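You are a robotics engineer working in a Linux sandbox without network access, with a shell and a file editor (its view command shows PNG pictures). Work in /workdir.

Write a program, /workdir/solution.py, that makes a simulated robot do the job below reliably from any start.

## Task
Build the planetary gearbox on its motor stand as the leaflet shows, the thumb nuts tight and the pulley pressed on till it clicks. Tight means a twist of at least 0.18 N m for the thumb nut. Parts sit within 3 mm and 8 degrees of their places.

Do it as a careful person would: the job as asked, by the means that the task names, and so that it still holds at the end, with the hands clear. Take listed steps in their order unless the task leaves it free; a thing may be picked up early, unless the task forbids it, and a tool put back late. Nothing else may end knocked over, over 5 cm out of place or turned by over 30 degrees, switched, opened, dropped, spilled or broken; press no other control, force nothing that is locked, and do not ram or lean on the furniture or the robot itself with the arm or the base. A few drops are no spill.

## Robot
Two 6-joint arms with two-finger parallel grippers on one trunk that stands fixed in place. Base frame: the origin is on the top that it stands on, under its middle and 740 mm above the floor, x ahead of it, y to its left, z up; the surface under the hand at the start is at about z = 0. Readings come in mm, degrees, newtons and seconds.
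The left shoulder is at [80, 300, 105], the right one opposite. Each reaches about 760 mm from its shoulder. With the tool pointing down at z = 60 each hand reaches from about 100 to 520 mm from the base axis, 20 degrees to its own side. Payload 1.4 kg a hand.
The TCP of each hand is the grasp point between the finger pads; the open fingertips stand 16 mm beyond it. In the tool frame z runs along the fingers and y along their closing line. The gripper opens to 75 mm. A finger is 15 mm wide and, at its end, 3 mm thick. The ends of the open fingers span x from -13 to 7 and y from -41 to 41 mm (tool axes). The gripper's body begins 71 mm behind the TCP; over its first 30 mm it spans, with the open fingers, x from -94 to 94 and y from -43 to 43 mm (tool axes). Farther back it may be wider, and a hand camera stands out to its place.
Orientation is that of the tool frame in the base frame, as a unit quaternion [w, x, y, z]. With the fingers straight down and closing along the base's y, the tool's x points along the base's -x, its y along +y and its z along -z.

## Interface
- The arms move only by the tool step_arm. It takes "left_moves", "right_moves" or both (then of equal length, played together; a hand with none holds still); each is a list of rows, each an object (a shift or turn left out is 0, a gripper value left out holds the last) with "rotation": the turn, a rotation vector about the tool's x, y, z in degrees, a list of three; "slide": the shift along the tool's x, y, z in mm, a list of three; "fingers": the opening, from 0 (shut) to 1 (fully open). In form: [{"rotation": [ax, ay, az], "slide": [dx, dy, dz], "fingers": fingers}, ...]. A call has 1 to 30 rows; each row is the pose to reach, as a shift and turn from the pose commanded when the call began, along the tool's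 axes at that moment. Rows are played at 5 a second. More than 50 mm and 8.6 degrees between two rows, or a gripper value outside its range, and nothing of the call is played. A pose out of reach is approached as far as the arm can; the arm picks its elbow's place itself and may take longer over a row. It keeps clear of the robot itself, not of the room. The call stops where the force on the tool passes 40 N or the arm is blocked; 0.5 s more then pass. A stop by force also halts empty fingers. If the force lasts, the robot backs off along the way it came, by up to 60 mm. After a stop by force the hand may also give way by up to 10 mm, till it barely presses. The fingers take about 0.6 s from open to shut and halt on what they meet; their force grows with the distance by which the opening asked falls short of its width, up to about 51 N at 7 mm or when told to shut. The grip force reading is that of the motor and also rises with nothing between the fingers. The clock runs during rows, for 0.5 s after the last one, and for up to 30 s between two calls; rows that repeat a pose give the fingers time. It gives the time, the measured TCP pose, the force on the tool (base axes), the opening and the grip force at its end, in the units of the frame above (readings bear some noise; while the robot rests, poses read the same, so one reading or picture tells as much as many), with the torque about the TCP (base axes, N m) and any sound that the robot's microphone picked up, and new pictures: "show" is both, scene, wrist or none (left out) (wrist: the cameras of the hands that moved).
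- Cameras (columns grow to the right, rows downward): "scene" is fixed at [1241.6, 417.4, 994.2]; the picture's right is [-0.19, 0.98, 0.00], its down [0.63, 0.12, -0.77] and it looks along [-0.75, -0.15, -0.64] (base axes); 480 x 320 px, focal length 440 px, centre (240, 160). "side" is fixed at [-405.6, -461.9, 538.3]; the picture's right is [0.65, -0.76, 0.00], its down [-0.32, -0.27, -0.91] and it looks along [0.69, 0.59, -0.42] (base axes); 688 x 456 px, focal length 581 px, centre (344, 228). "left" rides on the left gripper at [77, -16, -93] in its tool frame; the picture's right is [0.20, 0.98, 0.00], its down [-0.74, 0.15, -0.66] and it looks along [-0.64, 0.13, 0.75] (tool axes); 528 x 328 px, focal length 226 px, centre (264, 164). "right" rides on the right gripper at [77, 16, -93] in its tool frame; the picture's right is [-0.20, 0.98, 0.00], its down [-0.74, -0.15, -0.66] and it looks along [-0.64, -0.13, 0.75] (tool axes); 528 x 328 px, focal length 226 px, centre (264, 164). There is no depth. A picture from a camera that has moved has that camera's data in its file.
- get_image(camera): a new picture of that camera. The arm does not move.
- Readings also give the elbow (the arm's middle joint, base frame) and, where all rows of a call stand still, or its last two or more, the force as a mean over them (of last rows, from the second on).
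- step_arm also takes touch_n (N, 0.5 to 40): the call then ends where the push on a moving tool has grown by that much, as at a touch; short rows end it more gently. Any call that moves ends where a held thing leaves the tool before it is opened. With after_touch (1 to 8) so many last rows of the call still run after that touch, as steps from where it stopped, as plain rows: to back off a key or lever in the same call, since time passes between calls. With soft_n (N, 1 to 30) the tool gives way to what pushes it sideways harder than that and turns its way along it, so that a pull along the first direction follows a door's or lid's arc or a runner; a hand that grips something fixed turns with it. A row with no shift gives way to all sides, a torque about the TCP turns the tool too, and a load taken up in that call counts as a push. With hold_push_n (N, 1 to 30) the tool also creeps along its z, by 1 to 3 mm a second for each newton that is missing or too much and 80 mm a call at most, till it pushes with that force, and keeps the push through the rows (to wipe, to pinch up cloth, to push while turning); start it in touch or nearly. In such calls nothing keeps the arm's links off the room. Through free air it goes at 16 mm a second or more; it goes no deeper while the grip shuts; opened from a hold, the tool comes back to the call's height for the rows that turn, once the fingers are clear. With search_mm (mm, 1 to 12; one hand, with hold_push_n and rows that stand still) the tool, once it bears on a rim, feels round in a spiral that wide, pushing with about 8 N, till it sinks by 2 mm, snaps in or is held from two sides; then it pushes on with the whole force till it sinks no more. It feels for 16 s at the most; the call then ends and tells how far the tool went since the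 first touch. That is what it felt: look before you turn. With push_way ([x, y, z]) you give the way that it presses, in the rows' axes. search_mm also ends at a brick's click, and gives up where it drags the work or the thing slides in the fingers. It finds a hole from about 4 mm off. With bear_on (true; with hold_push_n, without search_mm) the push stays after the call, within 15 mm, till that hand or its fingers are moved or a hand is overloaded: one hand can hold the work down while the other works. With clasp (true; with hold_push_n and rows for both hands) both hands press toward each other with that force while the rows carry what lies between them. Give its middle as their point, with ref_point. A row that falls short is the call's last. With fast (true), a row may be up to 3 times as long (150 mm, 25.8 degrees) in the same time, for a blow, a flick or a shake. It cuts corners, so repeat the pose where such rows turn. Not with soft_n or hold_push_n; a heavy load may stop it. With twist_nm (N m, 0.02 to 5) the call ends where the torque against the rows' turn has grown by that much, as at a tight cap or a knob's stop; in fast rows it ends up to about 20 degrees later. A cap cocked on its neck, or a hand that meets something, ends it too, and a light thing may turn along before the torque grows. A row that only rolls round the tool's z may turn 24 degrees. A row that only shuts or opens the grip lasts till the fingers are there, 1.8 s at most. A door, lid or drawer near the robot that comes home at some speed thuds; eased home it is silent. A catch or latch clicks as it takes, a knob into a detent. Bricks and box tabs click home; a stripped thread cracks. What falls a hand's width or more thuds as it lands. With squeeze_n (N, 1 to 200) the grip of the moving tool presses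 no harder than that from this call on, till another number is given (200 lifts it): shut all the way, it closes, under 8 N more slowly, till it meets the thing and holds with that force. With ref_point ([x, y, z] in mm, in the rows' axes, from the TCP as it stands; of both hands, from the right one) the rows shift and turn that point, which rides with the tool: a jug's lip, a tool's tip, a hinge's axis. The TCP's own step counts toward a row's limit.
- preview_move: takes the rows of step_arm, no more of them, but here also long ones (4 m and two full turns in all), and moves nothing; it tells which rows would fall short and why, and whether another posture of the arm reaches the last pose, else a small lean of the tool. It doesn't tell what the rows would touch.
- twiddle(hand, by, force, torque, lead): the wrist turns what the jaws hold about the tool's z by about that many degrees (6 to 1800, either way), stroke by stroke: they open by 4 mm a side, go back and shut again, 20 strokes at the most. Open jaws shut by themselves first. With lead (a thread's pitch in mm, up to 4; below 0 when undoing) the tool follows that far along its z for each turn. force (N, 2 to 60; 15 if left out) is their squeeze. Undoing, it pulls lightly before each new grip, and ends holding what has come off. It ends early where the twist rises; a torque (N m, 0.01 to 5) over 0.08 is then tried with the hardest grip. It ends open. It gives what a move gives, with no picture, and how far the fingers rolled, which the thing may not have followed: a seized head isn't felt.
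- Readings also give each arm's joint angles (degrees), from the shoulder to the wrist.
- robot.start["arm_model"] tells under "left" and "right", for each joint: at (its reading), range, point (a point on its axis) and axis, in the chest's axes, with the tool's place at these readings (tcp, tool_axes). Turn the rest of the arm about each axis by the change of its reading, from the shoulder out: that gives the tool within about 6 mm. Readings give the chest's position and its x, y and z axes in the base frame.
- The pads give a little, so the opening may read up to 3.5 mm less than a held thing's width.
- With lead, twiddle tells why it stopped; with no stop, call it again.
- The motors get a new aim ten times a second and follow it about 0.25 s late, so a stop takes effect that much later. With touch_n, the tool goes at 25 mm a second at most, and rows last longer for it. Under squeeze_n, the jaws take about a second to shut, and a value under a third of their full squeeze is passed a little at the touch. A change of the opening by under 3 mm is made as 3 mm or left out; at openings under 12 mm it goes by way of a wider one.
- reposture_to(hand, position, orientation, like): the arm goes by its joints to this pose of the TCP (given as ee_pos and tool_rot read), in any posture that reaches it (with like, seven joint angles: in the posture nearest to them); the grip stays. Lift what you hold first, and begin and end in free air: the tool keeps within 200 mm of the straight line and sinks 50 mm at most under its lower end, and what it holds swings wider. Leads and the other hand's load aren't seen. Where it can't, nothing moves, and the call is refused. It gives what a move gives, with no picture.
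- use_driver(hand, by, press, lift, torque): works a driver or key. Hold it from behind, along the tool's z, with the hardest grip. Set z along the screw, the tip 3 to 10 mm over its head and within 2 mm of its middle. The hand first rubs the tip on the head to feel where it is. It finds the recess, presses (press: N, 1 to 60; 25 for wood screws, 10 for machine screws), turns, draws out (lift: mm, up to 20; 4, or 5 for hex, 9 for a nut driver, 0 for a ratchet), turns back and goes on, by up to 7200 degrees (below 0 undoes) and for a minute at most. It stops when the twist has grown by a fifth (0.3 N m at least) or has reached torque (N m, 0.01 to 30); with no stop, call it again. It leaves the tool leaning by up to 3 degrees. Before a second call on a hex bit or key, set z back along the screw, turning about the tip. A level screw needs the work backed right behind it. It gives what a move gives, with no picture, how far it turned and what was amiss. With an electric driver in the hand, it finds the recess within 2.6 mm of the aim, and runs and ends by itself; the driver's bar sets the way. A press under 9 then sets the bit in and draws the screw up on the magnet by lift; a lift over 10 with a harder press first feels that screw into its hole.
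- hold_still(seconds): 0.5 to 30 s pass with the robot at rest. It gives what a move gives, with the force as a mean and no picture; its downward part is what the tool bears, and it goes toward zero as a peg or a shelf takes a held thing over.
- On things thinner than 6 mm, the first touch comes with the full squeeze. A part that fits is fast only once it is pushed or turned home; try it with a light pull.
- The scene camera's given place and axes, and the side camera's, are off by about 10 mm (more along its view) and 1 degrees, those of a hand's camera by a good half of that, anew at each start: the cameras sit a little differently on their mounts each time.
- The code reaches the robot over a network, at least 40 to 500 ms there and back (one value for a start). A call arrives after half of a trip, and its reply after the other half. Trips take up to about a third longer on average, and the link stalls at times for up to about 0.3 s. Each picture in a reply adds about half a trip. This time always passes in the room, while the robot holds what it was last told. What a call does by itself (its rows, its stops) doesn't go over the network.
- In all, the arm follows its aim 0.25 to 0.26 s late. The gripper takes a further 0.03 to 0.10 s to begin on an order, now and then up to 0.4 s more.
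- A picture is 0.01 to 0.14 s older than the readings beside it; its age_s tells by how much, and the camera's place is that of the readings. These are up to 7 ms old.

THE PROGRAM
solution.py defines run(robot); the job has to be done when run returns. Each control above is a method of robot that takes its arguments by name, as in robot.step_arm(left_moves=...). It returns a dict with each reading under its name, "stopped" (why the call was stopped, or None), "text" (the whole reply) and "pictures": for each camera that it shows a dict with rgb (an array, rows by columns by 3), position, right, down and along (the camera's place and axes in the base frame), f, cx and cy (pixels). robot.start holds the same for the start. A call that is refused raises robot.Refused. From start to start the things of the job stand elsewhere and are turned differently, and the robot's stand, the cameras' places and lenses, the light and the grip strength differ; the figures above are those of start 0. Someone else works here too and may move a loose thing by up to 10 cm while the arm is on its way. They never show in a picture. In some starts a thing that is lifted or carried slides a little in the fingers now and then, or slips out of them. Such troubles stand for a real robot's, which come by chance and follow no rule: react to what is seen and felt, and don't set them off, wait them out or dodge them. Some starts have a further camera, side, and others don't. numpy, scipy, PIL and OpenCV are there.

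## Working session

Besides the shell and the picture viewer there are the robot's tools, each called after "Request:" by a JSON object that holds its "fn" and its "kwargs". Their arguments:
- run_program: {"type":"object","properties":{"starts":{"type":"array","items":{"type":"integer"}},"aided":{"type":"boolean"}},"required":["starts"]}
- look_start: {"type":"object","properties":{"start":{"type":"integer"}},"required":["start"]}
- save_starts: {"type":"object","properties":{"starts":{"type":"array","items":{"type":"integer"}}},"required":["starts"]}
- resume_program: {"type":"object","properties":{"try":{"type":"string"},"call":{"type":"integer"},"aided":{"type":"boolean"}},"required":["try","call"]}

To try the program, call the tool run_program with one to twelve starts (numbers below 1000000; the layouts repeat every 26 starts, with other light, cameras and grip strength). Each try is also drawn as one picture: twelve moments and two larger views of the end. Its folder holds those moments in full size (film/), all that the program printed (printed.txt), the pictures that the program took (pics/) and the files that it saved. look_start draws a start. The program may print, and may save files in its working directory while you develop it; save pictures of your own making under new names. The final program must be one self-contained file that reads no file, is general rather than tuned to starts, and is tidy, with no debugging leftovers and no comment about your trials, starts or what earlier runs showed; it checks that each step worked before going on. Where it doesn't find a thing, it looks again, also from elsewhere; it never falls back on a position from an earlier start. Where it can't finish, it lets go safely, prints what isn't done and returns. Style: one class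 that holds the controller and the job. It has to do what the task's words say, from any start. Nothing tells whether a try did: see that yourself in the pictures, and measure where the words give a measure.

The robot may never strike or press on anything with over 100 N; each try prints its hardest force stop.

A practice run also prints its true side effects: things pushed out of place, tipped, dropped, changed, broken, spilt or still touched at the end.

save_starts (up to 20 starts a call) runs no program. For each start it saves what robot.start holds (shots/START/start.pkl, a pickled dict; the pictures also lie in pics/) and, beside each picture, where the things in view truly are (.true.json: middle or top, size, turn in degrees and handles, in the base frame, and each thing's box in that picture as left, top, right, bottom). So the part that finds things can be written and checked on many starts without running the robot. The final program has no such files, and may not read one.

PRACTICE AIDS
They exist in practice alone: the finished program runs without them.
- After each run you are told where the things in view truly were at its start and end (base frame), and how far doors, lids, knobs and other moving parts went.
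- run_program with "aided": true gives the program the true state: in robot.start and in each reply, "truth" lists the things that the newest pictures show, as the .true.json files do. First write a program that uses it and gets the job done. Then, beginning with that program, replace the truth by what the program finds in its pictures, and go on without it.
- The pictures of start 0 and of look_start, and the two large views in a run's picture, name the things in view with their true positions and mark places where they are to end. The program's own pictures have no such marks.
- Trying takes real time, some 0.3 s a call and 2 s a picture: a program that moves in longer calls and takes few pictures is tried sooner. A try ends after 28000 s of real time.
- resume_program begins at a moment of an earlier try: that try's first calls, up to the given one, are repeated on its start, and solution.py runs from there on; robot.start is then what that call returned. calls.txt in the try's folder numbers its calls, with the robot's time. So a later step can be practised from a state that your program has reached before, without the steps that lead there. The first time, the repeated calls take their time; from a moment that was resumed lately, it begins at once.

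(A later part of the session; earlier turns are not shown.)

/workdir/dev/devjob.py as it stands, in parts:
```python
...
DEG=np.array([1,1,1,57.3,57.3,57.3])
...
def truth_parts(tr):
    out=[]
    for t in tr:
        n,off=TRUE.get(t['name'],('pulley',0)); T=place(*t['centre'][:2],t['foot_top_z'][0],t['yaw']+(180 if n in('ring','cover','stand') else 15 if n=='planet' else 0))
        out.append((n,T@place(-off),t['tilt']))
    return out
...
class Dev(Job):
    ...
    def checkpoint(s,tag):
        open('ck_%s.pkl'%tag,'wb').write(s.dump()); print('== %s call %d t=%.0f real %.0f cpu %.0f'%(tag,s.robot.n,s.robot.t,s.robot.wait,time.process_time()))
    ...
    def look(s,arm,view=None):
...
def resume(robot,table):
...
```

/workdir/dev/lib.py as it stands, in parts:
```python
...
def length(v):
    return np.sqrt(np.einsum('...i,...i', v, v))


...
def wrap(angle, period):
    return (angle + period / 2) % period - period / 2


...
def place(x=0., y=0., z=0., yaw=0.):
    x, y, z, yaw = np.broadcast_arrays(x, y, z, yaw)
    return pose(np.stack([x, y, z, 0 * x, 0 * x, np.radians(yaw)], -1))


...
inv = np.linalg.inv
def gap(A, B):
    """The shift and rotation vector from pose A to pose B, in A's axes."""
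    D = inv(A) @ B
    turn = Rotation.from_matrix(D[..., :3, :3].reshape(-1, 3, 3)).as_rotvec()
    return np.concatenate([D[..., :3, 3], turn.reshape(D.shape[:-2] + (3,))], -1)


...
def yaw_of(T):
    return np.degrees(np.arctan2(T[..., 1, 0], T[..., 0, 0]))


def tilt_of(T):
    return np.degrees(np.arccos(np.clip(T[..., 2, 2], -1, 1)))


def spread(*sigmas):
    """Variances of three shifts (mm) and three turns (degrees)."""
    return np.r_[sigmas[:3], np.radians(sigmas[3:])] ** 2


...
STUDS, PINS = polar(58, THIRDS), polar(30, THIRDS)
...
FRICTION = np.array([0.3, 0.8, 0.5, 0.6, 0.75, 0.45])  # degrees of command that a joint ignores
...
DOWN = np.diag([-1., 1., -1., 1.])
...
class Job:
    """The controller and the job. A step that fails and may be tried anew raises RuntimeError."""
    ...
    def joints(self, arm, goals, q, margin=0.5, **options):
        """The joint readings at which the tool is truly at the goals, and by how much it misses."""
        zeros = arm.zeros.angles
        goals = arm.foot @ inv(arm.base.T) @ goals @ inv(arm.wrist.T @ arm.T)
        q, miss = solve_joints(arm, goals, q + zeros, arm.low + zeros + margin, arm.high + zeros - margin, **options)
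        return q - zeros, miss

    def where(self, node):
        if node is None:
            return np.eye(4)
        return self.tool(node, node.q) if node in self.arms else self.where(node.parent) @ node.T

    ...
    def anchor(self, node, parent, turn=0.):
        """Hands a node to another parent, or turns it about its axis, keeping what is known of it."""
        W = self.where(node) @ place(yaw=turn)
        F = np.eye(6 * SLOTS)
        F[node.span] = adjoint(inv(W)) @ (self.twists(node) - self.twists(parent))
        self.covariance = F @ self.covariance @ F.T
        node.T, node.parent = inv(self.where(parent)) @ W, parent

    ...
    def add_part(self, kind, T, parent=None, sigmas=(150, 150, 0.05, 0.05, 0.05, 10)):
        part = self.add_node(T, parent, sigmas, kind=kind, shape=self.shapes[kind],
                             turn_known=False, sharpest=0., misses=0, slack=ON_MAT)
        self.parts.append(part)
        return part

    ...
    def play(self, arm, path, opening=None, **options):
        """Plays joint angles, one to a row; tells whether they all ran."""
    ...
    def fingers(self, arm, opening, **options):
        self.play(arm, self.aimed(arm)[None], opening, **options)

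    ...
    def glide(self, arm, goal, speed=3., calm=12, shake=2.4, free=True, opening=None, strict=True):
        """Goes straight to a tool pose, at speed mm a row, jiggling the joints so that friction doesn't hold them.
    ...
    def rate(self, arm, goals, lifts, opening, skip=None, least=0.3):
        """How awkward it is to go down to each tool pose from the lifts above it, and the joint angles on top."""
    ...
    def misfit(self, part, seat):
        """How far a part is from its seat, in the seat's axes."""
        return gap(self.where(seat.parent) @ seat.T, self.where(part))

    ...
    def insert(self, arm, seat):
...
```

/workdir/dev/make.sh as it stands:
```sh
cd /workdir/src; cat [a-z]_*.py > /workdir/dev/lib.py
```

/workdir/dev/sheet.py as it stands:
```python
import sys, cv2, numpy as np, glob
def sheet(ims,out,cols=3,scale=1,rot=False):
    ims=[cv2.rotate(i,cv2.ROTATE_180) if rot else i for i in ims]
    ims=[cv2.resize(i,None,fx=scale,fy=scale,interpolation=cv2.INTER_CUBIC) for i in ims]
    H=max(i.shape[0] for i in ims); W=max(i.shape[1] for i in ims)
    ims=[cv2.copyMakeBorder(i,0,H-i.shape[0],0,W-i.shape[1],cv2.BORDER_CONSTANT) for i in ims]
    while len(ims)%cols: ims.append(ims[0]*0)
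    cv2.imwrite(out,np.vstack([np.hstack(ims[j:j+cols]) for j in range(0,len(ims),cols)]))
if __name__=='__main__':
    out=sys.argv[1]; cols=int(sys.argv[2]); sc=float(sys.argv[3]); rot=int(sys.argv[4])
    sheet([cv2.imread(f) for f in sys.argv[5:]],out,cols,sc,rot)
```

```bash
cd /workdir; cat > dev/sweeps.py <<'E'
import sys; sys.path.insert(0,'/workdir/dev')
from devjob import *
import types
def mk(st):
    start=pickle.load(open('/workdir/shots/%d/start.pkl'%st,'rb'))
    j=Job(types.SimpleNamespace(start=start)); 
    tr=truth_parts(json.load(open('/workdir/shots/%d/pics/000_scene.true.json'%st))['things'])
    S=[T for n,T,_ in tr if n=='stand'][0]
    j.stand=j.add_part('stand',S); j.add_part('cover',place(z=105),j.stand); j.add_part('output plate',place(z=98),j.stand)
    j.off_mat[:]=-100
    return j
if __name__=='__main__':
  for st in range(26):
    j=mk(st); hold=j.holds['nut'][0]; out=[]
    for s in STUDS:
        A=j.where(j.stand)@place(*s,116); row=[]
        for arm in j.arms:
            rr=[]
            for tilt in (0,10,20,30):
                T=hold.T[hold.tilt==tilt][0]
                c,q=j.rate(arm,A@place(yaw=np.arange(0,360,5))@T,(0,),40)
                ok=np.isfinite(c); best=0; n=0
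                for o in np.r_[ok,ok]: n=n+1 if o else 0; best=max(best,n)
                rr.append(best*5)
            if max(rr)>0: row.append('%s%3d %s'%(arm.side[0],length(A[:2,3]-arm.foot[:2,3]),rr))
        out.append(' '.join(row))
    print(st,' | '.join(out))
E
python3 dev/sweeps.py
```

```text
0 l228 [250, 240, 210, 180] r491 [0, 0, 75, 125] | l268 [250, 235, 210, 185] | l168 [260, 210, 180, 155]
1 l347 [240, 230, 190, 180] r502 [0, 0, 35, 115] | l314 [245, 235, 205, 185] | l246 [250, 235, 210, 185] r513 [0, 0, 0, 105]
2 l408 [20, 155, 165, 165] r465 [0, 0, 115, 140] | l410 [15, 150, 160, 160] | l319 [245, 235, 205, 185] r509 [0, 0, 0, 110]
3 l455 [0, 0, 125, 145] r188 [255, 230, 195, 165] | r155 [250, 200, 170, 150] | l501 [0, 0, 40, 115] r248 [250, 235, 210, 185]
4 l195 [250, 240, 200, 170] r503 [0, 0, 25, 110] | l273 [250, 235, 210, 190] | l190 [255, 230, 190, 170]
5 l310 [245, 235, 205, 185] | l302 [245, 235, 205, 185] r475 [0, 0, 100, 130] | l389 [45, 190, 175, 170] r529 [0, 0, 0, 80]
6 l232 [250, 235, 205, 185] r539 [0, 0, 0, 60] | l312 [245, 235, 205, 185] r470 [0, 0, 110, 135] | l329 [245, 235, 200, 185]
7 l453 [0, 0, 130, 145] | l353 [240, 230, 190, 180] | l409 [20, 155, 165, 165] r516 [0, 0, 0, 100]
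8 l320 [245, 235, 205, 185] r326 [245, 230, 200, 180] | l416 [10, 135, 160, 165] r294 [245, 235, 205, 185] | l353 [240, 230, 190, 180] r390 [45, 185, 175, 170]
9 l358 [245, 225, 190, 180] | l261 [250, 235, 210, 185] | l297 [245, 235, 205, 185] r505 [0, 0, 0, 110]
10 l338 [245, 235, 195, 180] | l350 [245, 235, 195, 180] r459 [0, 0, 125, 145] | l427 [0, 110, 155, 155] r530 [0, 0, 0, 80]
11 l304 [245, 235, 205, 185] r483 [0, 0, 90, 125] | l373 [70, 205, 185, 175] r399 [30, 170, 170, 170] | l404 [25, 165, 165, 165] r494 [0, 0, 70, 120]
12 l319 [245, 235, 200, 185] | l231 [250, 235, 205, 185] | l246 [250, 235, 210, 185] r529 [0, 0, 0, 85]
13 l259 [245, 235, 210, 185] r542 [0, 0, 0, 55] | l307 [250, 235, 205, 190] r449 [0, 0, 135, 150] | l358 [240, 220, 190, 180] r534 [0, 0, 0, 75]
14 l390 [45, 185, 175, 170] | l309 [245, 235, 205, 185] | l305 [250, 230, 210, 190]
15 l286 [245, 235, 205, 185] | l286 [245, 235, 205, 185] r538 [0, 0, 0, 60] | l368 [80, 215, 185, 175]
16 l454 [0, 0, 130, 145] | l366 [85, 215, 185, 175] | l374 [65, 205, 180, 170] r509 [0, 0, 0, 110]
17 l110 [120, 135, 65, 40] | l206 [250, 240, 200, 180] | l200 [255, 235, 195, 175]
18 l360 [110, 220, 190, 175] | l363 [95, 215, 185, 175] r466 [0, 0, 115, 140] | l445 [0, 0, 140, 150] r534 [0, 0, 0, 75]
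19 l364 [90, 215, 185, 175] | l369 [80, 215, 185, 175] | l450 [0, 0, 130, 150]
20 l306 [245, 235, 205, 185] r535 [0, 0, 0, 70] | l351 [245, 230, 195, 180] r443 [0, 0, 140, 150] | l405 [25, 160, 165, 165] r530 [0, 0, 0, 80]
21 l349 [245, 230, 195, 180] r523 [0, 0, 0, 90] | l377 [65, 200, 180, 175] r427 [0, 110, 150, 160] | l444 [0, 0, 140, 150] r506 [0, 0, 0, 115]
22 l298 [245, 235, 205, 185] r530 [0, 0, 0, 80] | l314 [245, 235, 200, 185] | l216 [250, 240, 200, 180]
23 l359 [245, 225, 190, 175] r437 [0, 65, 145, 150] | l457 [0, 0, 125, 145] r411 [15, 150, 160, 160] | l435 [0, 80, 145, 155] r506 [0, 0, 0, 110]
24 l388 [45, 185, 175, 170] | l395 [40, 175, 170, 170] r459 [0, 0, 120, 140] | l475 [0, 0, 100, 135] r531 [0, 0, 0, 75]
25 l341 [245, 235, 195, 180] r515 [0, 0, 0, 105] | l359 [115, 220, 190, 180] r415 [10, 140, 160, 160] | l433 [0, 90, 150, 155] r483 [0, 0, 90, 130]
```

```bash
cd /workdir; cat > src/j_nut.py <<'E'

    # -- screwing a nut down

    def plan_strokes(self, nut, seat):
        """The arm and its poses at the nut, 5 degrees apart, for the longest clockwise stroke that can be made."""
        hold, plans = self.holds['nut'][0], []
        for arm, tilt in itertools.product(self.arms, set(hold.tilt)):
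            grips = place(yaw=-np.arange(0, 720, 5)) @ hold.T[hold.tilt == tilt][0]
            costs, qs = self.rate(arm, self.where(seat.parent) @ seat.T @ grips[:72], (0, 8), hold.opening, nut)
            blocked = np.nonzero(~np.isfinite(np.r_[costs, costs]))[0]
            i = np.diff(blocked).argmax()
            first, end = blocked[i] + 2, blocked[i + 1] - 1
            plans.append(Record(worth=5 * (end - first) - 2 * abs(tilt - 10) + 20 * (arm is seat.builder), arm=arm,
                                grips=grips[first:end], qs=np.r_[qs, qs][first:end], opening=hold.opening))
        return max(plans, key=lambda plan: plan.worth)

    def stroke(self, plan, seat, lift, steps, opening=None, **options):
        """Turns the hand about the stud through these steps of the plan, making up for the joints' friction."""
        arm = plan.arm
        goals = self.where(seat.parent) @ seat.T @ place(z=lift) @ plan.grips[steps]
        path = self.joints(arm, goals, plan.qs[steps])[0]
        ahead = np.gradient(np.vstack([arm.q, path]), axis=0)[1:]
        return self.play(arm, path + FRICTION * np.tanh(ahead / 0.15), opening, **options)
E
sh dev/make.sh
cat > solution.py <<'E'
import sys; sys.path.insert(0,'/workdir/dev')
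from devjob import *
def run(robot):
    j=resume(robot,{1:(26,'nut_turned')})
    try:
        seat=j.seat_now; part=j.part_now; part.shape=j.shapes['nut']; arm=j.arms[0]
        def tell(tag):
            print('#%d t%.1f r%.0f'%(j.robot.n,j.robot.t,j.robot.wait),tag,j.misfit(part,seat)[:3],'hand',(gap(j.where(seat.parent)@seat.T,j.where(arm)@inv(plan.grips[0]))*DEG)[[0,1,2,5]],'F',F,arm.width,[(t['centre'],t['yaw'],t['tilt']) for t in j.robot.truth if ('nut' in t['name'] and t['centre'][2]>50) or 'stand' in t['name']])
        j.play(arm,np.array([arm.q]*2)); j.anchor(part,j.stand); arm.load=None; part.slack=np.diag(spread(0.1,0.1,0.7,0.3,0.3,0))
        j.fingers(arm,39.5)
        plan=j.plan_strokes(part,seat); n=len(plan.grips); print(n,tilt_of(plan.grips[0]@DOWN),plan.qs[[0,-1]])
        j.glide(arm,j.where(seat.parent)@seat.T@place(z=5.5)@plan.grips[-1],calm=4)
        back=np.round(np.linspace(n-1,0,int(np.ceil((n-1)/4.9))+1)).astype(int)
        for k in range(7):
            lift=j.misfit(part,seat)[2]
            j.stroke(plan,seat,lift,np.r_[back[1:],0],39.5,fast=True); F=j.reply['left_ft_force'],j.reply['left_moment']; tell('back')
            j.fingers(arm,[0,23,23,22,22,0,0][k]); F=j.reply['left_ft_force'],j.reply['left_moment'],j.reply['left_grip_force']; tell('shut')
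            j.stroke(plan,seat,lift-0.3,back[::-1][1:],fast=True); F=j.reply['left_ft_force'],j.reply['left_moment'],j.reply['left_grip_force']
            j.look(arm); tell('turn')
            j.fingers(arm,39.5)
            if j.misfit(part,seat)[2]<1.5: break
        j.plan_now=plan
        j.checkpoint('nut_low')
    except Exception: traceback.print_exc(file=sys.stdout,limit=-3); j.checkpoint('fail')
E
```

```text
(no output)
```

Request:
{"fn": "resume_program", "kwargs": {"try": "026_start1", "call": 513, "aided": true}}

```text
start 1: the program ran to its end; ended at 1134 s after 38 calls; force stops 0; side effects: none; picture: runs/027_start1/film.png
truly, at the start (base frame, mm): gearbox motor stand middle [331.0, 153.0, 61.0], turned 114.0 degrees; planet carrier middle [253.0, 536.0, 12.0], turned 26.0 degrees; sun gear middle [206.0, 160.0, 7.0], turned 91.0 degrees; planet gear middle [135.0, -35.0, 7.0], turned -115.0 degrees; planet gear middle [149.0, -220.0, 7.0], turned -5.0 degrees; planet gear middle [449.0, -128.0, 7.0], turned 22.0 degrees; ring gear middle [473.0, 332.0, 12.0], turned -104.0 degrees; geared carrier plate middle [418.0, 656.0, 12.0], turned -168.0 degrees; planet carrier middle [386.0, 472.0, 12.0], turned 170.0 degrees; planet gear middle [325.0, 299.0, 7.0], turned -119.0 degrees; planet gear middle [121.0, 42.0, 7.0], turned -85.0 degrees; planet gear middle [494.0, -19.0, 7.0], turned -109.0 degrees; ring gear middle [257.0, 397.0, 12.0], turned -179.0 degrees; output plate middle [244.0, 664.0, 18.0], turned 148.0 degrees; gearbox cover middle [385.0, -25.0, 7.0], turned -87.0 degrees; ball bearing middle [49.0, -90.0, 5.0], turned -70.0 degrees
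truly, at the end (base frame, mm): gearbox motor stand middle [336.0, 156.0, 61.0], turned 114.0 degrees; planet gear middle [361.0, 162.0, 91.0], turned 146.0 degrees; planet gear middle [320.0, 194.0, 91.0], turned 86.0 degrees; ring gear middle [335.0, 161.0, 93.0], turned 114.0 degrees; planet carrier middle [329.0, 173.0, 91.0], turned 113.0 degrees; planet gear middle [314.0, 142.0, 91.0], turned -34.0 degrees; ring gear middle [325.0, 167.0, 68.0], turned -6.0 degrees; output plate middle [327.0, 160.0, 116.0], turned -128.0 degrees; gearbox cover middle [336.0, 172.0, 112.0], turned -126.0 degrees; ball bearing middle [49.0, -90.0, 5.0], turned -70.0 degrees; thumb nut middle [282.0, -133.0, 7.0], turned 178.0 degrees; thumb nut middle [455.0, -248.0, 7.0], turned -80.0 degrees; thumb nut middle [366.0, 213.0, 118.0], turned -142.0 degrees; belt pulley middle [356.0, -220.0, 9.0], turned 90.0 degrees; leaflet middle [655.0, 400.0, 133.0], turned -90.0 degrees
5], [0.04, -0.15, 0.1], 11.9) 24.8 [([336.0, 155.0, 61.0], 114.0, 0), ([366.0, 211.0, 121.0], 56.0, 0)]
#532 t1102.3 r280 back [-0.92 -1.7   3.61] hand [-2.4  -0.66  3.36 -0.36] F ([1.8, 0.2, 1.4], [0.0, 0.0, -0.03]) 39.7 [([336.0, 155.0, 61.0], 114.0, 0), ([366.0, 212.0, 121.0], 57.0, 0)]
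#533 t1103.3 r295 shut [-0.92 -1.7   3.61] hand [-3.07 -3.48  3.86  0.04] F ([2.6, -0.9, -0.5], [-0.1, 0.12, 0.01], 16.9) 24.1 [([336.0, 155.0, 61.0], 114.0, 0), ([366.0, 211.0, 121.0], 56.0, 0)]
#535 t1106.1 r373 turn [-0.95 -1.73  3.43] hand [  0.84  -5.36   3.45 130.59] F ([4.4, -0.1, -0.5], [-0.07, 0.02, 0.15], 17.5) 24.1 [([336.0, 155.0, 61.0], 114.0, 0), ([366.0, 211.0, 120.0], -173.0, 0)]
#537 t1110.9 r405 back [-0.95 -1.73  3.43] hand [-0.7   0.04  3.99 -0.36] F ([3.9, -1.0, 2.7], [-0.03, 0.04, -0.01]) 39.1 [([336.0, 156.0, 61.0], 114.0, 0), ([366.0, 212.0, 120.0], -173.0, 0)]
#538 t1111.9 r419 shut [-0.95 -1.73  3.43] hand [-1.99 -3.98  3.9  -0.21] F ([4.3, 0.5, 1.5], [-0.1, 0.25, -0.02], 22.0) 24.6 [([336.0, 156.0, 61.0], 114.0, 0), ([366.0, 212.0, 120.0], -173.0, 0)]
#540 t1114.7 r489 turn [-0.97 -1.81  3.03] hand [  0.13  -3.91   3.78 130.66] F ([6.2, -1.4, -0.1], [-0.06, 0.06, 0.1], 22.4) 24.6 [([336.0, 156.0, 61.0], 114.0, 0), ([366.0, 212.0, 119.0], -43.0, 0)]
#542 t1119.5 r516 back [-0.97 -1.81  3.03] hand [-1.85  0.04  3.35 -0.36] F ([2.2, -0.7, 0.5], [-0.04, 0.03, -0.04]) 39.5 [([336.0, 156.0, 61.0], 114.0, 0), ([366.0, 212.0, 119.0], -43.0, 0)]
#543 t1120.5 r530 shut [-0.97 -1.81  3.03] hand [-3.71 -3.38  3.39  0.04] F ([2.1, 0.5, 0.6], [-0.12, 0.15, -0.05], 57.4) 24.1 [([336.0, 156.0, 61.0], 114.0, 0), ([366.0, 212.0, 119.0], -43.0, 0)]
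#545 t1123.4 r605 turn [-1.   -1.82  2.82] hand [  1.34  -6.76   3.66 130.36] F ([4.4, -1.3, 0.9], [0.13, 0.28, 0.11], 57.9) 23.9 [([336.0, 156.0, 62.0], 113.0, 1), ([365.0, 211.0, 120.0], 89.0, 1)]
#547 t1128.0 r625 back [-1.   -1.82  2.82] hand [-0.49 -1.15  3.67 -0.44] F ([2.2, -0.3, 1.0], [0.04, -0.02, -0.06]) 39.9 [([336.0, 156.0, 61.0], 114.0, 0), ([367.0, 212.0, 119.0], 89.0, 0)]
#548 t1129.1 r636 shut [-1.   -1.82  2.82] hand [-1.63 -4.28  3.76  0.04] F ([1.9, -0.4, 0.5], [-0.11, 0.03, -0.05], 57.9) 23.7 [([336.0, 156.0, 61.0], 114.0, 0), ([367.0, 212.0, 119.0], 89.0, 0)]
#550 t1131.9 r690 turn [-1.   -1.86  2.54] hand [ -0.17  -3.91   3.77 130.64] F ([6.7, -1.9, 2.7], [0.05, 0.39, 0.13], 58.0) 23.7 [([336.0, 156.0, 61.0], 114.0, 0), ([366.0, 213.0, 118.0], -142.0, 0)]
== nut_low call 551 t=1134 real 706 cpu 7
```

```bash
cd /workdir; cat runs/027_start1/printed.txt | cut -c1-330; ls runs/027_start1/look; python3 dev/sheet.py view/a.png 2 0.8 0 runs/027_start1/look/18[0135].jpg
```

```text
47 0.0 [[  10.5     7.46   94.28   80.31   92.07  107.36]
 [  24.45    8.4    93.19   80.35   91.64 -108.69]]
#517 t1076.7 r39 back [-0.89 -1.45  5.47] hand [ 0.03 -0.37  6.37 -0.53] F ([2.2, 0.3, 1.2], [0.0, 0.07, -0.01]) 39.1 [([335.0, 155.0, 61.0], 114.0, 0), ([365.0, 211.0, 122.0], 22.0, 0)]
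#518 t1077.7 r49 shut [-0.89 -1.45  5.47] hand [-1.22 -3.23  6.35 -0.12] F ([2.8, 0.5, 1.4], [-0.09, 0.27, -0.07], 57.6) 23.7 [([335.0, 155.0, 61.0], 114.0, 0), ([365.0, 211.0, 122.0], 23.0, 0)]
#520 t1080.5 r97 turn [-0.97 -1.51  5.4 ] hand [ -0.58  -2.29   6.2  130.37] F ([5.5, -1.8, 1.5], [-0.15, 0.15, 0.1], 58.4) 23.7 [([335.0, 155.0, 61.0], 114.0, 0), ([365.0, 211.0, 122.0], 154.0, 0)]
#522 t1085.1 r118 back [-0.97 -1.51  5.4 ] hand [-2.36 -1.18  5.2  -0.12] F ([2.6, 0.2, 1.2], [0.03, 0.01, 0.02]) 39.7 [([335.0, 155.0, 61.0], 114.0, 0), ([365.0, 212.0, 122.0], 154.0, 0)]
#523 t1086.2 r128 shut [-0.97 -1.51  5.4 ] hand [-3.03 -2.73  5.24 -0.12] F ([1.8, -0.6, -1.2], [-0.07, 0.16, -0.02], 11.9) 24.8 [([335.0, 155.0, 61.0], 114.0, 0), ([365.0, 212.0, 122.0], 154.0, 0)]
#525 t1089.1 r178 turn [-0.98 -1.63  5.19] hand [  0.47  -4.88   5.06 130.84] F ([8.0, -1.7, 2.3], [0.06, 0.17, 0.08], 12.1) 24.8 [([335.0, 155.0, 61.0], 114.0, 0), ([365.0, 212.0, 121.0], -76.0, 0)]
#527 t1093.7 r191 back [-0.98 -1.63  5.19] hand [-2.95 -1.25  6.32 -0.52] F ([2.2, -0.3, 2.0], [-0.04, -0.01, -0.02]) 39.7 [([335.0, 155.0, 61.0], 114.0, 0), ([365.0, 212.0, 121.0], -77.0, 0)]
#528 t1094.8 r203 shut [-0.98 -1.63  5.19] hand [-2.75 -3.85  6.27 -0.12] F ([0.2, -0.7, -0.1], [0.04, 0.0, 0.05], 12.4) 25.0 [([335.0, 155.0, 61.0], 114.0, 0), ([366.0, 212.0, 121.0], -76.0, 0)]
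#530 t1097.6 r258 turn [-0.92 -1.7   3.61] hand [  1.    -5.31   6.05 130.37] F ([0.3, 1.0, 0.5], [0.04, -0.15, 0.1], 11.9) 24.8 [([336.0, 155.0, 61.0], 114.0, 0), ([366.0, 211.0, 121.0], 56.0, 0)]
#532 t1102.3 r280 back [-0.92 -1.7   3.61] hand [-2.4  -0.66  3.36 -0.36] F ([1.8, 0.2, 1.4], [0.0, 0.0, -0.03]) 39.7 [([336.0, 155.0, 61.0], 114.0, 0), ([366.0, 212.0, 121.0], 57.0, 0)]
#533 t1103.3 r295 shut [-0.92 -1.7   3.61] hand [-3.07 -3.48  3.86  0.04] F ([2.6, -0.9, -0.5], [-0.1, 0.12, 0.01], 16.9) 24.1 [([336.0, 155.0, 61.0], 114.0, 0), ([366.0, 211.0, 121.0], 56.0, 0)]
#535 t1106.1 r373 turn [-0.95 -1.73  3.43] hand [  0.84  -5.36   3.45 130.59] F ([4.4, -0.1, -0.5], [-0.07, 0.02, 0.15], 17.5) 24.1 [([336.0, 155.0, 61.0], 114.0, 0), ([366.0, 211.0, 120.0], -173.0, 0)]
#537 t1110.9 r405 back [-0.95 -1.73  3.43] hand [-0.7   0.04  3.99 -0.36] F ([3.9, -1.0, 2.7], [-0.03, 0.04, -0.01]) 39.1 [([336.0, 156.0, 61.0], 114.0, 0), ([366.0, 212.0, 120.0], -173.0, 0)]
#538 t1111.9 r419 shut [-0.95 -1.73  3.43] hand [-1.99 -3.98  3.9  -0.21] F ([4.3, 0.5, 1.5], [-0.1, 0.25, -0.02], 22.0) 24.6 [([336.0, 156.0, 61.0], 114.0, 0), ([366.0, 212.0, 120.0], -173.0, 0)]
#540 t1114.7 r489 turn [-0.97 -1.81  3.03] hand [  0.13  -3.91   3.78 130.66] F ([6.2, -1.4, -0.1], [-0.06, 0.06, 0.1], 22.4) 24.6 [([336.0, 156.0, 61.0], 114.0, 0), ([366.0, 212.0, 119.0], -43.0, 0)]
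#542 t1119.5 r516 back [-0.97 -1.81  3.03] hand [-1.85  0.04  3.35 -0.36] F ([2.2, -0.7, 0.5], [-0.04, 0.03, -0.04]) 39.5 [([336.0, 156.0, 61.0], 114.0, 0), ([366.0, 212.0, 119.0], -43.0, 0)]
#543 t1120.5 r530 shut [-0.97 -1.81  3.03] hand [-3.71 -3.38  3.39  0.04] F ([2.1, 0.5, 0.6], [-0.12, 0.15, -0.05], 57.4) 24.1 [([336.0, 156.0, 61.0], 114.0, 0), ([366.0, 212.0, 119.0], -43.0, 0)]
#545 t1123.4 r605 turn [-1.   -1.82  2.82] hand [  1.34  -6.76   3.66 130.36] F ([4.4, -1.3, 0.9], [0.13, 0.28, 0.11], 57.9) 23.9 [([336.0, 156.0, 62.0], 113.0, 1), ([365.0, 211.0, 120.0], 89.0, 1)]
#547 t1128.0 r625 back [-1.   -1.82  2.82] hand [-0.49 -1.15  3.67 -0.44] F ([2.2, -0.3, 1.0], [0.04, -0.02, -0.06]) 39.9 [([336.0, 156.0, 61.0], 114.0, 0), ([367.0, 212.0, 119.0], 89.0, 0)]
#548 t1129.1 r636 shut [-1.   -1.82  2.82] hand [-1.63 -4.28  3.76  0.04] F ([1.9, -0.4, 0.5], [-0.11, 0.03, -0.05], 57.9) 23.7 [([336.0, 156.0, 61.0], 114.0, 0), ([367.0, 212.0, 119.0], 89.0, 0)]
#550 t1131.9 r690 turn [-1.   -1.86  2.54] hand [ -0.17  -3.91   3.77 130.64] F ([6.7, -1.9, 2.7], [0.05, 0.39, 0.13], 58.0) 23.7 [([336.0, 156.0, 61.0], 114.0, 0), ([366.0, 213.0, 118.0], -142.0, 0)]
== nut_low call 551 t=1134 real 706 cpu 7
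180.jpg
181.jpg
182.jpg
183.jpg
184.jpg
185.jpg
186.jpg
```

View /workdir/view/a.png

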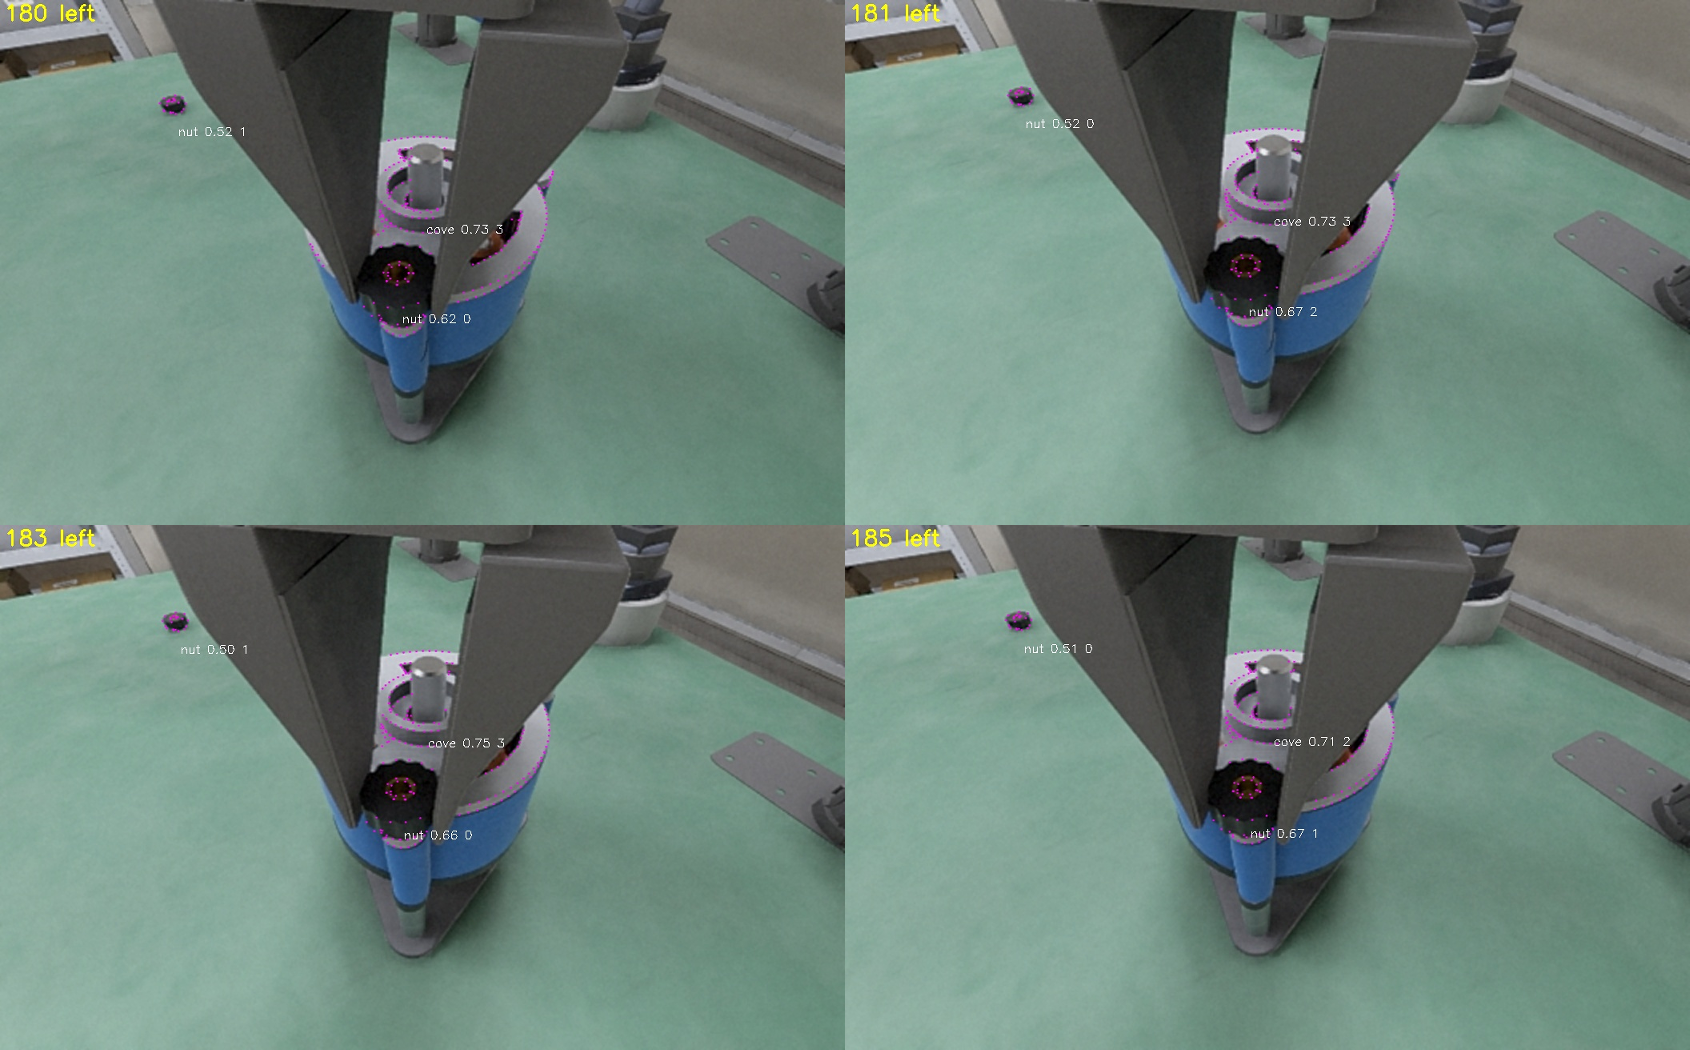

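```bash
cd /workdir; cat > solution.py <<'E'
import sys; sys.path.insert(0,'/workdir/dev')
from devjob import *
def run(robot):
    j=resume(robot,{1:(27,'nut_low')})
    try:
        seat=j.seat_now; part=j.part_now; part.shape=j.shapes['nut']; arm=j.arms[0]; plan=j.plan_now
        def tell(tag):
            r=j.reply; tr=j.robot.truth
            print('#%d t%.1f r%.0f'%(j.robot.n,j.robot.t,j.robot.wait),tag,'hand',(gap(j.where(seat.parent)@seat.T,j.where(arm)@inv(plan.grips[0]))*DEG)[[0,1,2,5]],'lag %.1f'%(gap(arm.read,arm.command)*DEG)[5],r['left_ft_force'],r['left_moment'],r['left_grip_force'],arm.width,[(t['centre'][:2],t['yaw'],t['tilt']) for t in tr if ('nut' in t['name'] and t['centre'][2]>50) or 'stand' in t['name']])
        n=len(plan.grips)
        back=np.round(np.linspace(n-1,0,int(np.ceil((n-1)/4.9))+1)).astype(int)
        seat.T=seat.T@place(-1,-2.5)
        for k in range(3):
            j.stroke(plan,seat,0.5,np.r_[back[1:],0],39.5,fast=True); j.look(arm); tell('back')
            j.fingers(arm,23); tell('shut')
            ran=j.stroke(plan,seat,0.3,np.arange(1,n),twist_nm=0.15) if k else j.stroke(plan,seat,0.3,back[::-1][1:],fast=True,twist_nm=0.15)
            j.look(arm); tell('turn')
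            if not ran: break
            j.fingers(arm,39.5)
        j.checkpoint('nut_seated')
        j.play(arm,np.array([arm.q]*2)); tell('rest')
        j.fingers(arm,39.5); tell('open')
        at=int(round(-wrap(yaw_of(inv(j.where(seat.parent)@seat.T)@j.where(arm)@inv(plan.grips[0]))+115,360)+115)/5)
        j.stroke(plan,seat,0.3,np.linspace(at,12,6).round().astype(int),39.5,fast=True); 
        j.glide(arm,j.where(seat.parent)@seat.T@plan.grips[12],calm=8); j.look(arm); tell('ready')
        j.checkpoint('nut_ready')
        j.fingers(arm,0); tell('hard')
        A=j.where(seat.parent)@seat.T
        for a in range(3,46,3):
            j.play(arm,j.joints(arm,A@place(yaw=[1.5-a,-a])@plan.grips[12],arm.q)[0]); tell('step %d'%a)
            if j.reply.get('heard'): break
        j.fingers(arm,39.5); j.look(arm); tell('open')
    except Exception: traceback.print_exc(file=sys.stdout,limit=-3); j.checkpoint('fail')
E
```

```text
(no output)
```

Request:
{"fn": "resume_program", "kwargs": {"try": "027_start1", "call": 551, "aided": true}}

```text
start 1: the program ran to its end; ended at 1201 s after 41 calls; force stops 0; side effects: none; picture: runs/028_start1/film.png
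truly, at the start (base frame, mm): gearbox motor stand middle [331.0, 153.0, 61.0], turned 114.0 degrees; planet carrier middle [253.0, 536.0, 12.0], turned 26.0 degrees; sun gear middle [206.0, 160.0, 7.0], turned 91.0 degrees; planet gear middle [135.0, -35.0, 7.0], turned -115.0 degrees; planet gear middle [149.0, -220.0, 7.0], turned -5.0 degrees; planet gear middle [449.0, -128.0, 7.0], turned 22.0 degrees; ring gear middle [473.0, 332.0, 12.0], turned -104.0 degrees; geared carrier plate middle [418.0, 656.0, 12.0], turned -168.0 degrees; planet carrier middle [386.0, 472.0, 12.0], turned 170.0 degrees; planet gear middle [325.0, 299.0, 7.0], turned -119.0 degrees; planet gear middle [121.0, 42.0, 7.0], turned -85.0 degrees; planet gear middle [494.0, -19.0, 7.0], turned -109.0 degrees; ring gear middle [257.0, 397.0, 12.0], turned -179.0 degrees; output plate middle [244.0, 664.0, 18.0], turned 148.0 degrees; gearbox cover middle [385.0, -25.0, 7.0], turned -87.0 degrees; ball bearing middle [49.0, -90.0, 5.0], turned -70.0 degrees
truly, at the end (base frame, mm): gearbox motor stand middle [316.0, 168.0, 61.0], turned 90.0 degrees; planet gear middle [342.0, 164.0, 91.0], turned 122.0 degrees; planet gear middle [317.0, 209.0, 91.0], turned 61.0 degrees; ring gear middle [316.0, 173.0, 93.0], turned 90.0 degrees; planet carrier middle [317.0, 187.0, 91.0], turned 89.0 degrees; planet gear middle [317.0, 209.0, 68.0], turned -145.0 degrees; planet gear middle [290.0, 164.0, 91.0], turned -58.0 degrees; ring gear middle [310.0, 182.0, 68.0], turned -30.0 degrees; output plate middle [310.0, 176.0, 116.0], turned -151.0 degrees; gearbox cover middle [322.0, 182.0, 112.0], turned -150.0 degrees; ball bearing middle [49.0, -90.0, 5.0], turned -70.0 degrees; thumb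 nut middle [282.0, -133.0, 7.0], turned 178.0 degrees; thumb nut middle [455.0, -248.0, 7.0], turned -80.0 degrees; thumb nut middle [366.0, 208.0, 117.0], turned 143.0 degrees; belt pulley middle [356.0, -220.0, 9.0], turned 90.0 degrees; leaflet middle [655.0, 400.0, 133.0], turned -90.0 degrees
g 2.9 [-1.0, -1.2, -0.3] [0.3, 0.13, 0.34] 57.8 24.1 [([337.0, 156.0], 111.0, 0), ([369.0, 211.0], 178.0, 0)]
#579 t1188.2 r878 step 12 hand [ -0.49   2.39  -0.17 -69.16] lag 2.8 [-6.6, 1.4, 0.4] [0.23, 0.01, 0.29] 57.4 24.1 [([336.0, 157.0], 111.0, 0), ([369.0, 211.0], 175.0, 0)]
#580 t1189.2 r905 step 15 hand [ -0.54   2.25  -0.23 -71.64] lag 3.4 [-5.7, 0.6, 0.4] [0.25, 0.12, 0.32] 57.9 24.1 [([336.0, 157.0], 111.0, 0), ([369.0, 212.0], 173.0, 0)]
#581 t1190.2 r935 step 18 hand [ -0.61   1.83  -0.08 -74.58] lag 3.4 [-2.0, -0.5, -0.1] [0.28, 0.15, 0.39] 57.6 24.1 [([336.0, 157.0], 111.0, 0), ([369.0, 212.0], 170.0, 0)]
#582 t1191.4 r968 step 21 hand [ -0.81   1.89   0.09 -77.83] lag 3.2 [0.6, -1.9, -0.5] [0.23, 0.15, 0.43] 57.7 24.1 [([333.0, 158.0], 108.0, 0), ([369.0, 211.0], 167.0, 0)]
#583 t1192.5 r997 step 24 hand [ -0.42   2.08  -0.03 -81.3 ] lag 2.7 [-4.9, -0.3, -2.1] [0.22, -0.03, 0.32] 57.8 24.1 [([332.0, 159.0], 107.0, 0), ([369.0, 211.0], 163.0, 0)]
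#584 t1193.5 r1024 step 27 hand [ -0.41   2.21  -0.02 -84.07] lag 2.9 [-4.3, -0.3, -1.8] [0.23, -0.05, 0.29] 58.4 24.1 [([330.0, 160.0], 105.0, 0), ([369.0, 211.0], 161.0, 0)]
#585 t1194.5 r1047 step 30 hand [ -0.12   2.09  -0.06 -86.73] lag 3.3 [-4.8, 0.0, -2.0] [0.21, -0.02, 0.34] 58.0 24.1 [([328.0, 161.0], 103.0, 0), ([368.0, 211.0], 158.0, 0)]
#586 t1195.5 r1068 step 33 hand [ -0.45   2.36  -0.04 -89.37] lag 3.6 [-2.6, -0.4, -0.4] [0.16, -0.06, 0.37] 57.9 24.1 [([326.0, 162.0], 101.0, 0), ([368.0, 210.0], 156.0, 0)]
#587 t1196.5 r1095 step 36 hand [ -1.45   3.04   0.07 -93.5 ] lag 2.5 [-1.4, -0.8, -1.3] [0.23, 0.01, 0.26] 57.6 24.1 [([323.0, 163.0], 98.0, 0), ([368.0, 209.0], 152.0, 0)]
#588 t1197.6 r1118 step 39 hand [ -0.53   2.95  -0.03 -95.9 ] lag 3.1 [-3.0, 1.0, -0.1] [0.21, 0.03, 0.34] 58.3 24.1 [([321.0, 165.0], 95.0, 0), ([367.0, 209.0], 149.0, 0)]
#589 t1198.6 r1142 step 42 hand [ -0.22   3.25   0.1  -99.11] lag 2.9 [-4.6, 0.2, -1.4] [0.16, -0.05, 0.3] 58.1 24.1 [([318.0, 167.0], 93.0, 0), ([367.0, 209.0], 146.0, 0)]
#590 t1199.6 r1165 step 45 hand [  -0.88    3.59    0.01 -101.74] lag 3.3 [-3.0, 0.4, -0.7] [0.23, -0.05, 0.28] 58.4 24.1 [([316.0, 168.0], 90.0, 0), ([366.0, 208.0], 143.0, 0)]
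   look 194 BAD ['cover 0.08 c0.65 s2 e0.6 x2.0', 'output plate 0.11 c1.00 s4 e0.3 x1.9', 'planet 0.29 c1.00 s1 e0.4 x1.8']
#592 t1200.6 r1176 open hand [   1.29    2.05    0.26 -104.14] lag 0.8 [-3.3, 0.9, -0.6] [-0.04, -0.03, 0.05] 0.1 39.3 [([316.0, 168.0], 90.0, 0), ([366.0, 208.0], 143.0, 0)]
```

```bash
cd /workdir; cat runs/028_start1/printed.txt | cut -c1-260
```

```text
#553 t1138.3 r4 back hand [-4.66  3.76  0.3  -0.59] lag -0.5 [-2.1, 0.4, -1.8] [-0.04, -0.03, -0.03] 0.0 39.9 [([336.0, 156.0], 114.0, 0), ([366.0, 213.0], -142.0, 0)]
#554 t1140.0 r17 shut hand [-5.32  2.02  0.53 -0.11] lag 0.0 [1.2, 0.4, 0.3] [-0.13, 0.13, -0.04] 11.8 25.0 [([336.0, 157.0], 114.0, 0), ([366.0, 213.0], -143.0, 0)]
#556 t1143.0 r80 turn hand [  2.05  -4.85   0.74 130.8 ] lag 0.8 [3.2, -1.0, 0.1] [0.05, -0.04, 0.08] 13.2 25.0 [([336.0, 156.0], 113.0, 1), ([367.0, 212.0], -12.0, 1)]
#559 t1147.8 r108 back hand [-2.26  2.92  0.75 -0.4 ] lag -0.4 [1.5, 0.0, 0.5] [0.01, -0.11, -0.04] 0.2 39.9 [([337.0, 157.0], 113.0, 0), ([367.0, 213.0], -14.0, 0)]
#560 t1149.4 r123 shut hand [-2.82  0.95  0.58 -0.09] lag -0.1 [3.1, -0.5, 1.5] [0.0, -0.02, -0.07] 10.2 24.8 [([337.0, 157.0], 113.0, 0), ([368.0, 213.0], -13.0, 0)]
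#563 t1166.8 r551 turn hand [  2.27  -8.85   0.74 130.87] lag 1.0 [1.9, 0.1, -1.8] [0.07, -0.08, 0.22] 12.5 24.4 [([336.0, 154.0], 111.0, 1), ([368.0, 209.0], -173.0, 1)]
   look 191 BAD ['planet 0.20 c1.00 s4 e0.2 x1.5']
#566 t1171.4 r587 back hand [ 1.59  4.02  1.96 -0.57] lag -0.4 [-0.6, 0.3, 0.2] [0.02, -0.02, 0.0] 0.1 39.3 [([337.0, 155.0], 111.0, 0), ([369.0, 210.0], -173.0, 0)]
#567 t1173.1 r604 shut hand [-0.25 -0.92  2.02 -0.1 ] lag 0.2 [1.6, -0.5, -1.1] [-0.02, 0.23, -0.04] 16.0 24.6 [([337.0, 155.0], 111.0, 0), ([369.0, 210.0], -173.0, 0)]
   #568 t=1175 step_arm {'stopped': 'stopped in row 6 (left hand): the torque grew by the amount asked; the commanded pose is now the measured one', 'stopped in row 6 (left hand)': 'the torque grew by the amount asked; the commanded pose is now the measured on
#569 t1175.3 r674 turn hand [ -0.04  -1.43   1.35 -20.96] lag -0.0 [1.9, -0.8, 0.7] [0.09, 0.01, -0.06] 13.3 24.1 [([337.0, 155.0], 111.0, 0), ([369.0, 210.0], -176.0, 0)]
== nut_seated call 569 t=1175 real 674 cpu 6
#570 t1176.9 r711 rest hand [ -0.03  -1.37   1.37 -20.97] lag 0.0 [2.3, 0.0, 0.4] [-0.06, -0.04, -0.04] 12.4 24.1 [([337.0, 155.0], 111.0, 0), ([369.0, 210.0], -176.0, 0)]
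#571 t1177.9 r724 open hand [ -0.19  -1.3    1.35 -20.89] lag 0.1 [2.0, 0.4, 1.2] [0.01, 0.02, -0.04] 0.1 39.1 [([337.0, 155.0], 111.0, 0), ([369.0, 210.0], -176.0, 0)]
   look 193 BAD ['planet 0.18 c1.00 s1 e0.3 x1.7']
#574 t1182.4 r728 ready hand [ -0.99   3.77  -0.21 -59.37] lag 0.4 [2.1, -1.1, 1.3] [0.02, 0.05, 0.01] 0.1 39.1 [([337.0, 155.0], 111.0, 0), ([369.0, 210.0], -176.0, 0)]
== nut_ready call 574 t=1182 real 728 cpu 6
#575 t1184.0 r744 hard hand [ -1.66   3.3   -0.06 -59.49] lag 0.3 [-1.2, -0.1, -0.3] [-0.16, -0.12, 0.06] 57.8 24.1 [([337.0, 156.0], 112.0, 0), ([369.0, 211.0], -175.0, 0)]
#576 t1185.1 r782 step 3 hand [ -0.97   2.35  -0.54 -60.97] lag 2.0 [-3.7, 0.3, 0.4] [0.24, 0.02, 0.2] 58.3 24.1 [([337.0, 156.0], 112.0, 0), ([369.0, 211.0], -177.0, 0)]
#577 t1186.1 r814 step 6 hand [ -0.94   2.56  -0.47 -63.47] lag 2.5 [-4.5, -0.2, 0.1] [0.23, 0.05, 0.27] 57.8 24.1 [([337.0, 156.0], 111.0, 0), ([369.0, 212.0], -179.0, 0)]
#578 t1187.1 r846 step 9 hand [ -0.97   2.54  -0.15 -66.08] lag 2.9 [-1.0, -1.2, -0.3] [0.3, 0.13, 0.34] 57.8 24.1 [([337.0, 156.0], 111.0, 0), ([369.0, 211.0], 178.0, 0)]
#579 t1188.2 r878 step 12 hand [ -0.49   2.39  -0.17 -69.16] lag 2.8 [-6.6, 1.4, 0.4] [0.23, 0.01, 0.29] 57.4 24.1 [([336.0, 157.0], 111.0, 0), ([369.0, 211.0], 175.0, 0)]
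#580 t1189.2 r905 step 15 hand [ -0.54   2.25  -0.23 -71.64] lag 3.4 [-5.7, 0.6, 0.4] [0.25, 0.12, 0.32] 57.9 24.1 [([336.0, 157.0], 111.0, 0), ([369.0, 212.0], 173.0, 0)]
#581 t1190.2 r935 step 18 hand [ -0.61   1.83  -0.08 -74.58] lag 3.4 [-2.0, -0.5, -0.1] [0.28, 0.15, 0.39] 57.6 24.1 [([336.0, 157.0], 111.0, 0), ([369.0, 212.0], 170.0, 0)]
#582 t1191.4 r968 step 21 hand [ -0.81   1.89   0.09 -77.83] lag 3.2 [0.6, -1.9, -0.5] [0.23, 0.15, 0.43] 57.7 24.1 [([333.0, 158.0], 108.0, 0), ([369.0, 211.0], 167.0, 0)]
#583 t1192.5 r997 step 24 hand [ -0.42   2.08  -0.03 -81.3 ] lag 2.7 [-4.9, -0.3, -2.1] [0.22, -0.03, 0.32] 57.8 24.1 [([332.0, 159.0], 107.0, 0), ([369.0, 211.0], 163.0, 0)]
#584 t1193.5 r1024 step 27 hand [ -0.41   2.21  -0.02 -84.07] lag 2.9 [-4.3, -0.3, -1.8] [0.23, -0.05, 0.29] 58.4 24.1 [([330.0, 160.0], 105.0, 0), ([369.0, 211.0], 161.0, 0)]
#585 t1194.5 r1047 step 30 hand [ -0.12   2.09  -0.06 -86.73] lag 3.3 [-4.8, 0.0, -2.0] [0.21, -0.02, 0.34] 58.0 24.1 [([328.0, 161.0], 103.0, 0), ([368.0, 211.0], 158.0, 0)]
#586 t1195.5 r1068 step 33 hand [ -0.45   2.36  -0.04 -89.37] lag 3.6 [-2.6, -0.4, -0.4] [0.16, -0.06, 0.37] 57.9 24.1 [([326.0, 162.0], 101.0, 0), ([368.0, 210.0], 156.0, 0)]
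#587 t1196.5 r1095 step 36 hand [ -1.45   3.04   0.07 -93.5 ] lag 2.5 [-1.4, -0.8, -1.3] [0.23, 0.01, 0.26] 57.6 24.1 [([323.0, 163.0], 98.0, 0), ([368.0, 209.0], 152.0, 0)]
#588 t1197.6 r1118 step 39 hand [ -0.53   2.95  -0.03 -95.9 ] lag 3.1 [-3.0, 1.0, -0.1] [0.21, 0.03, 0.34] 58.3 24.1 [([321.0, 165.0], 95.0, 0), ([367.0, 209.0], 149.0, 0)]
#589 t1198.6 r1142 step 42 hand [ -0.22   3.25   0.1  -99.11] lag 2.9 [-4.6, 0.2, -1.4] [0.16, -0.05, 0.3] 58.1 24.1 [([318.0, 167.0], 93.0, 0), ([367.0, 209.0], 146.0, 0)]
#590 t1199.6 r1165 step 45 hand [  -0.88    3.59    0.01 -101.74] lag 3.3 [-3.0, 0.4, -0.7] [0.23, -0.05, 0.28] 58.4 24.1 [([316.0, 168.0], 90.0, 0), ([366.0, 208.0], 143.0, 0)]
   look 194 BAD ['cover 0.08 c0.65 s2 e0.6 x2.0', 'output plate 0.11 c1.00 s4 e0.3 x1.9', 'planet 0.29 c1.00 s1 e0.4 x1.8']
#592 t1200.6 r1176 open hand [   1.29    2.05    0.26 -104.14] lag 0.8 [-3.3, 0.9, -0.6] [-0.04, -0.03, 0.05] 0.1 39.3 [([316.0, 168.0], 90.0, 0), ([366.0, 208.0], 143.0, 0)]
```

```bash
cd /workdir; ls dev; ls -la runs/*/tape.pkl; ls runs
```

```text
__pycache__
base.py
devjob.py
dims.json
draw.pkl
ed.py
errfit.py
finger.npy
fitdims.py
fitfinger.py
geo.pkl
geo2.pkl
geo3.pkl
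hand.py
initgeo.py
kin.pkl
lib.py
make.sh
models.py
sheet.py
showfit.py
sweeps.py
vis.py
-rw-r--r-- 1 agent agent  6347778 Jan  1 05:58 runs/015_start1/tape.pkl
-rw-r--r-- 1 agent agent    41095 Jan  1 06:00 runs/016_start1/tape.pkl
-rw-r--r-- 1 agent agent   190324 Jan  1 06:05 runs/017_start1/tape.pkl
-rw-r--r-- 1 agent agent 31816499 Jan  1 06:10 runs/018_start0/tape.pkl
-rw-r--r-- 1 agent agent 25460749 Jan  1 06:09 runs/018_start1/tape.pkl
002_start1
004_start0
005_start1
006_start1
007_start1
007_start14
007_start2
008_start4
008_start5
009_start0
009_start16
009_start9
010_start4
010_start5
011_start4
011_start5
012_start0
012_start14
013_start1
013_start23
013_start3
013_start8
014_start0
014_start1
015_start1
016_start1
017_start1
018_start0
018_start1
019_start1
020_start1
021_start1
022_start1
023_start1
024_start1
025_start1
026_start1
027_start1
028_start1
```

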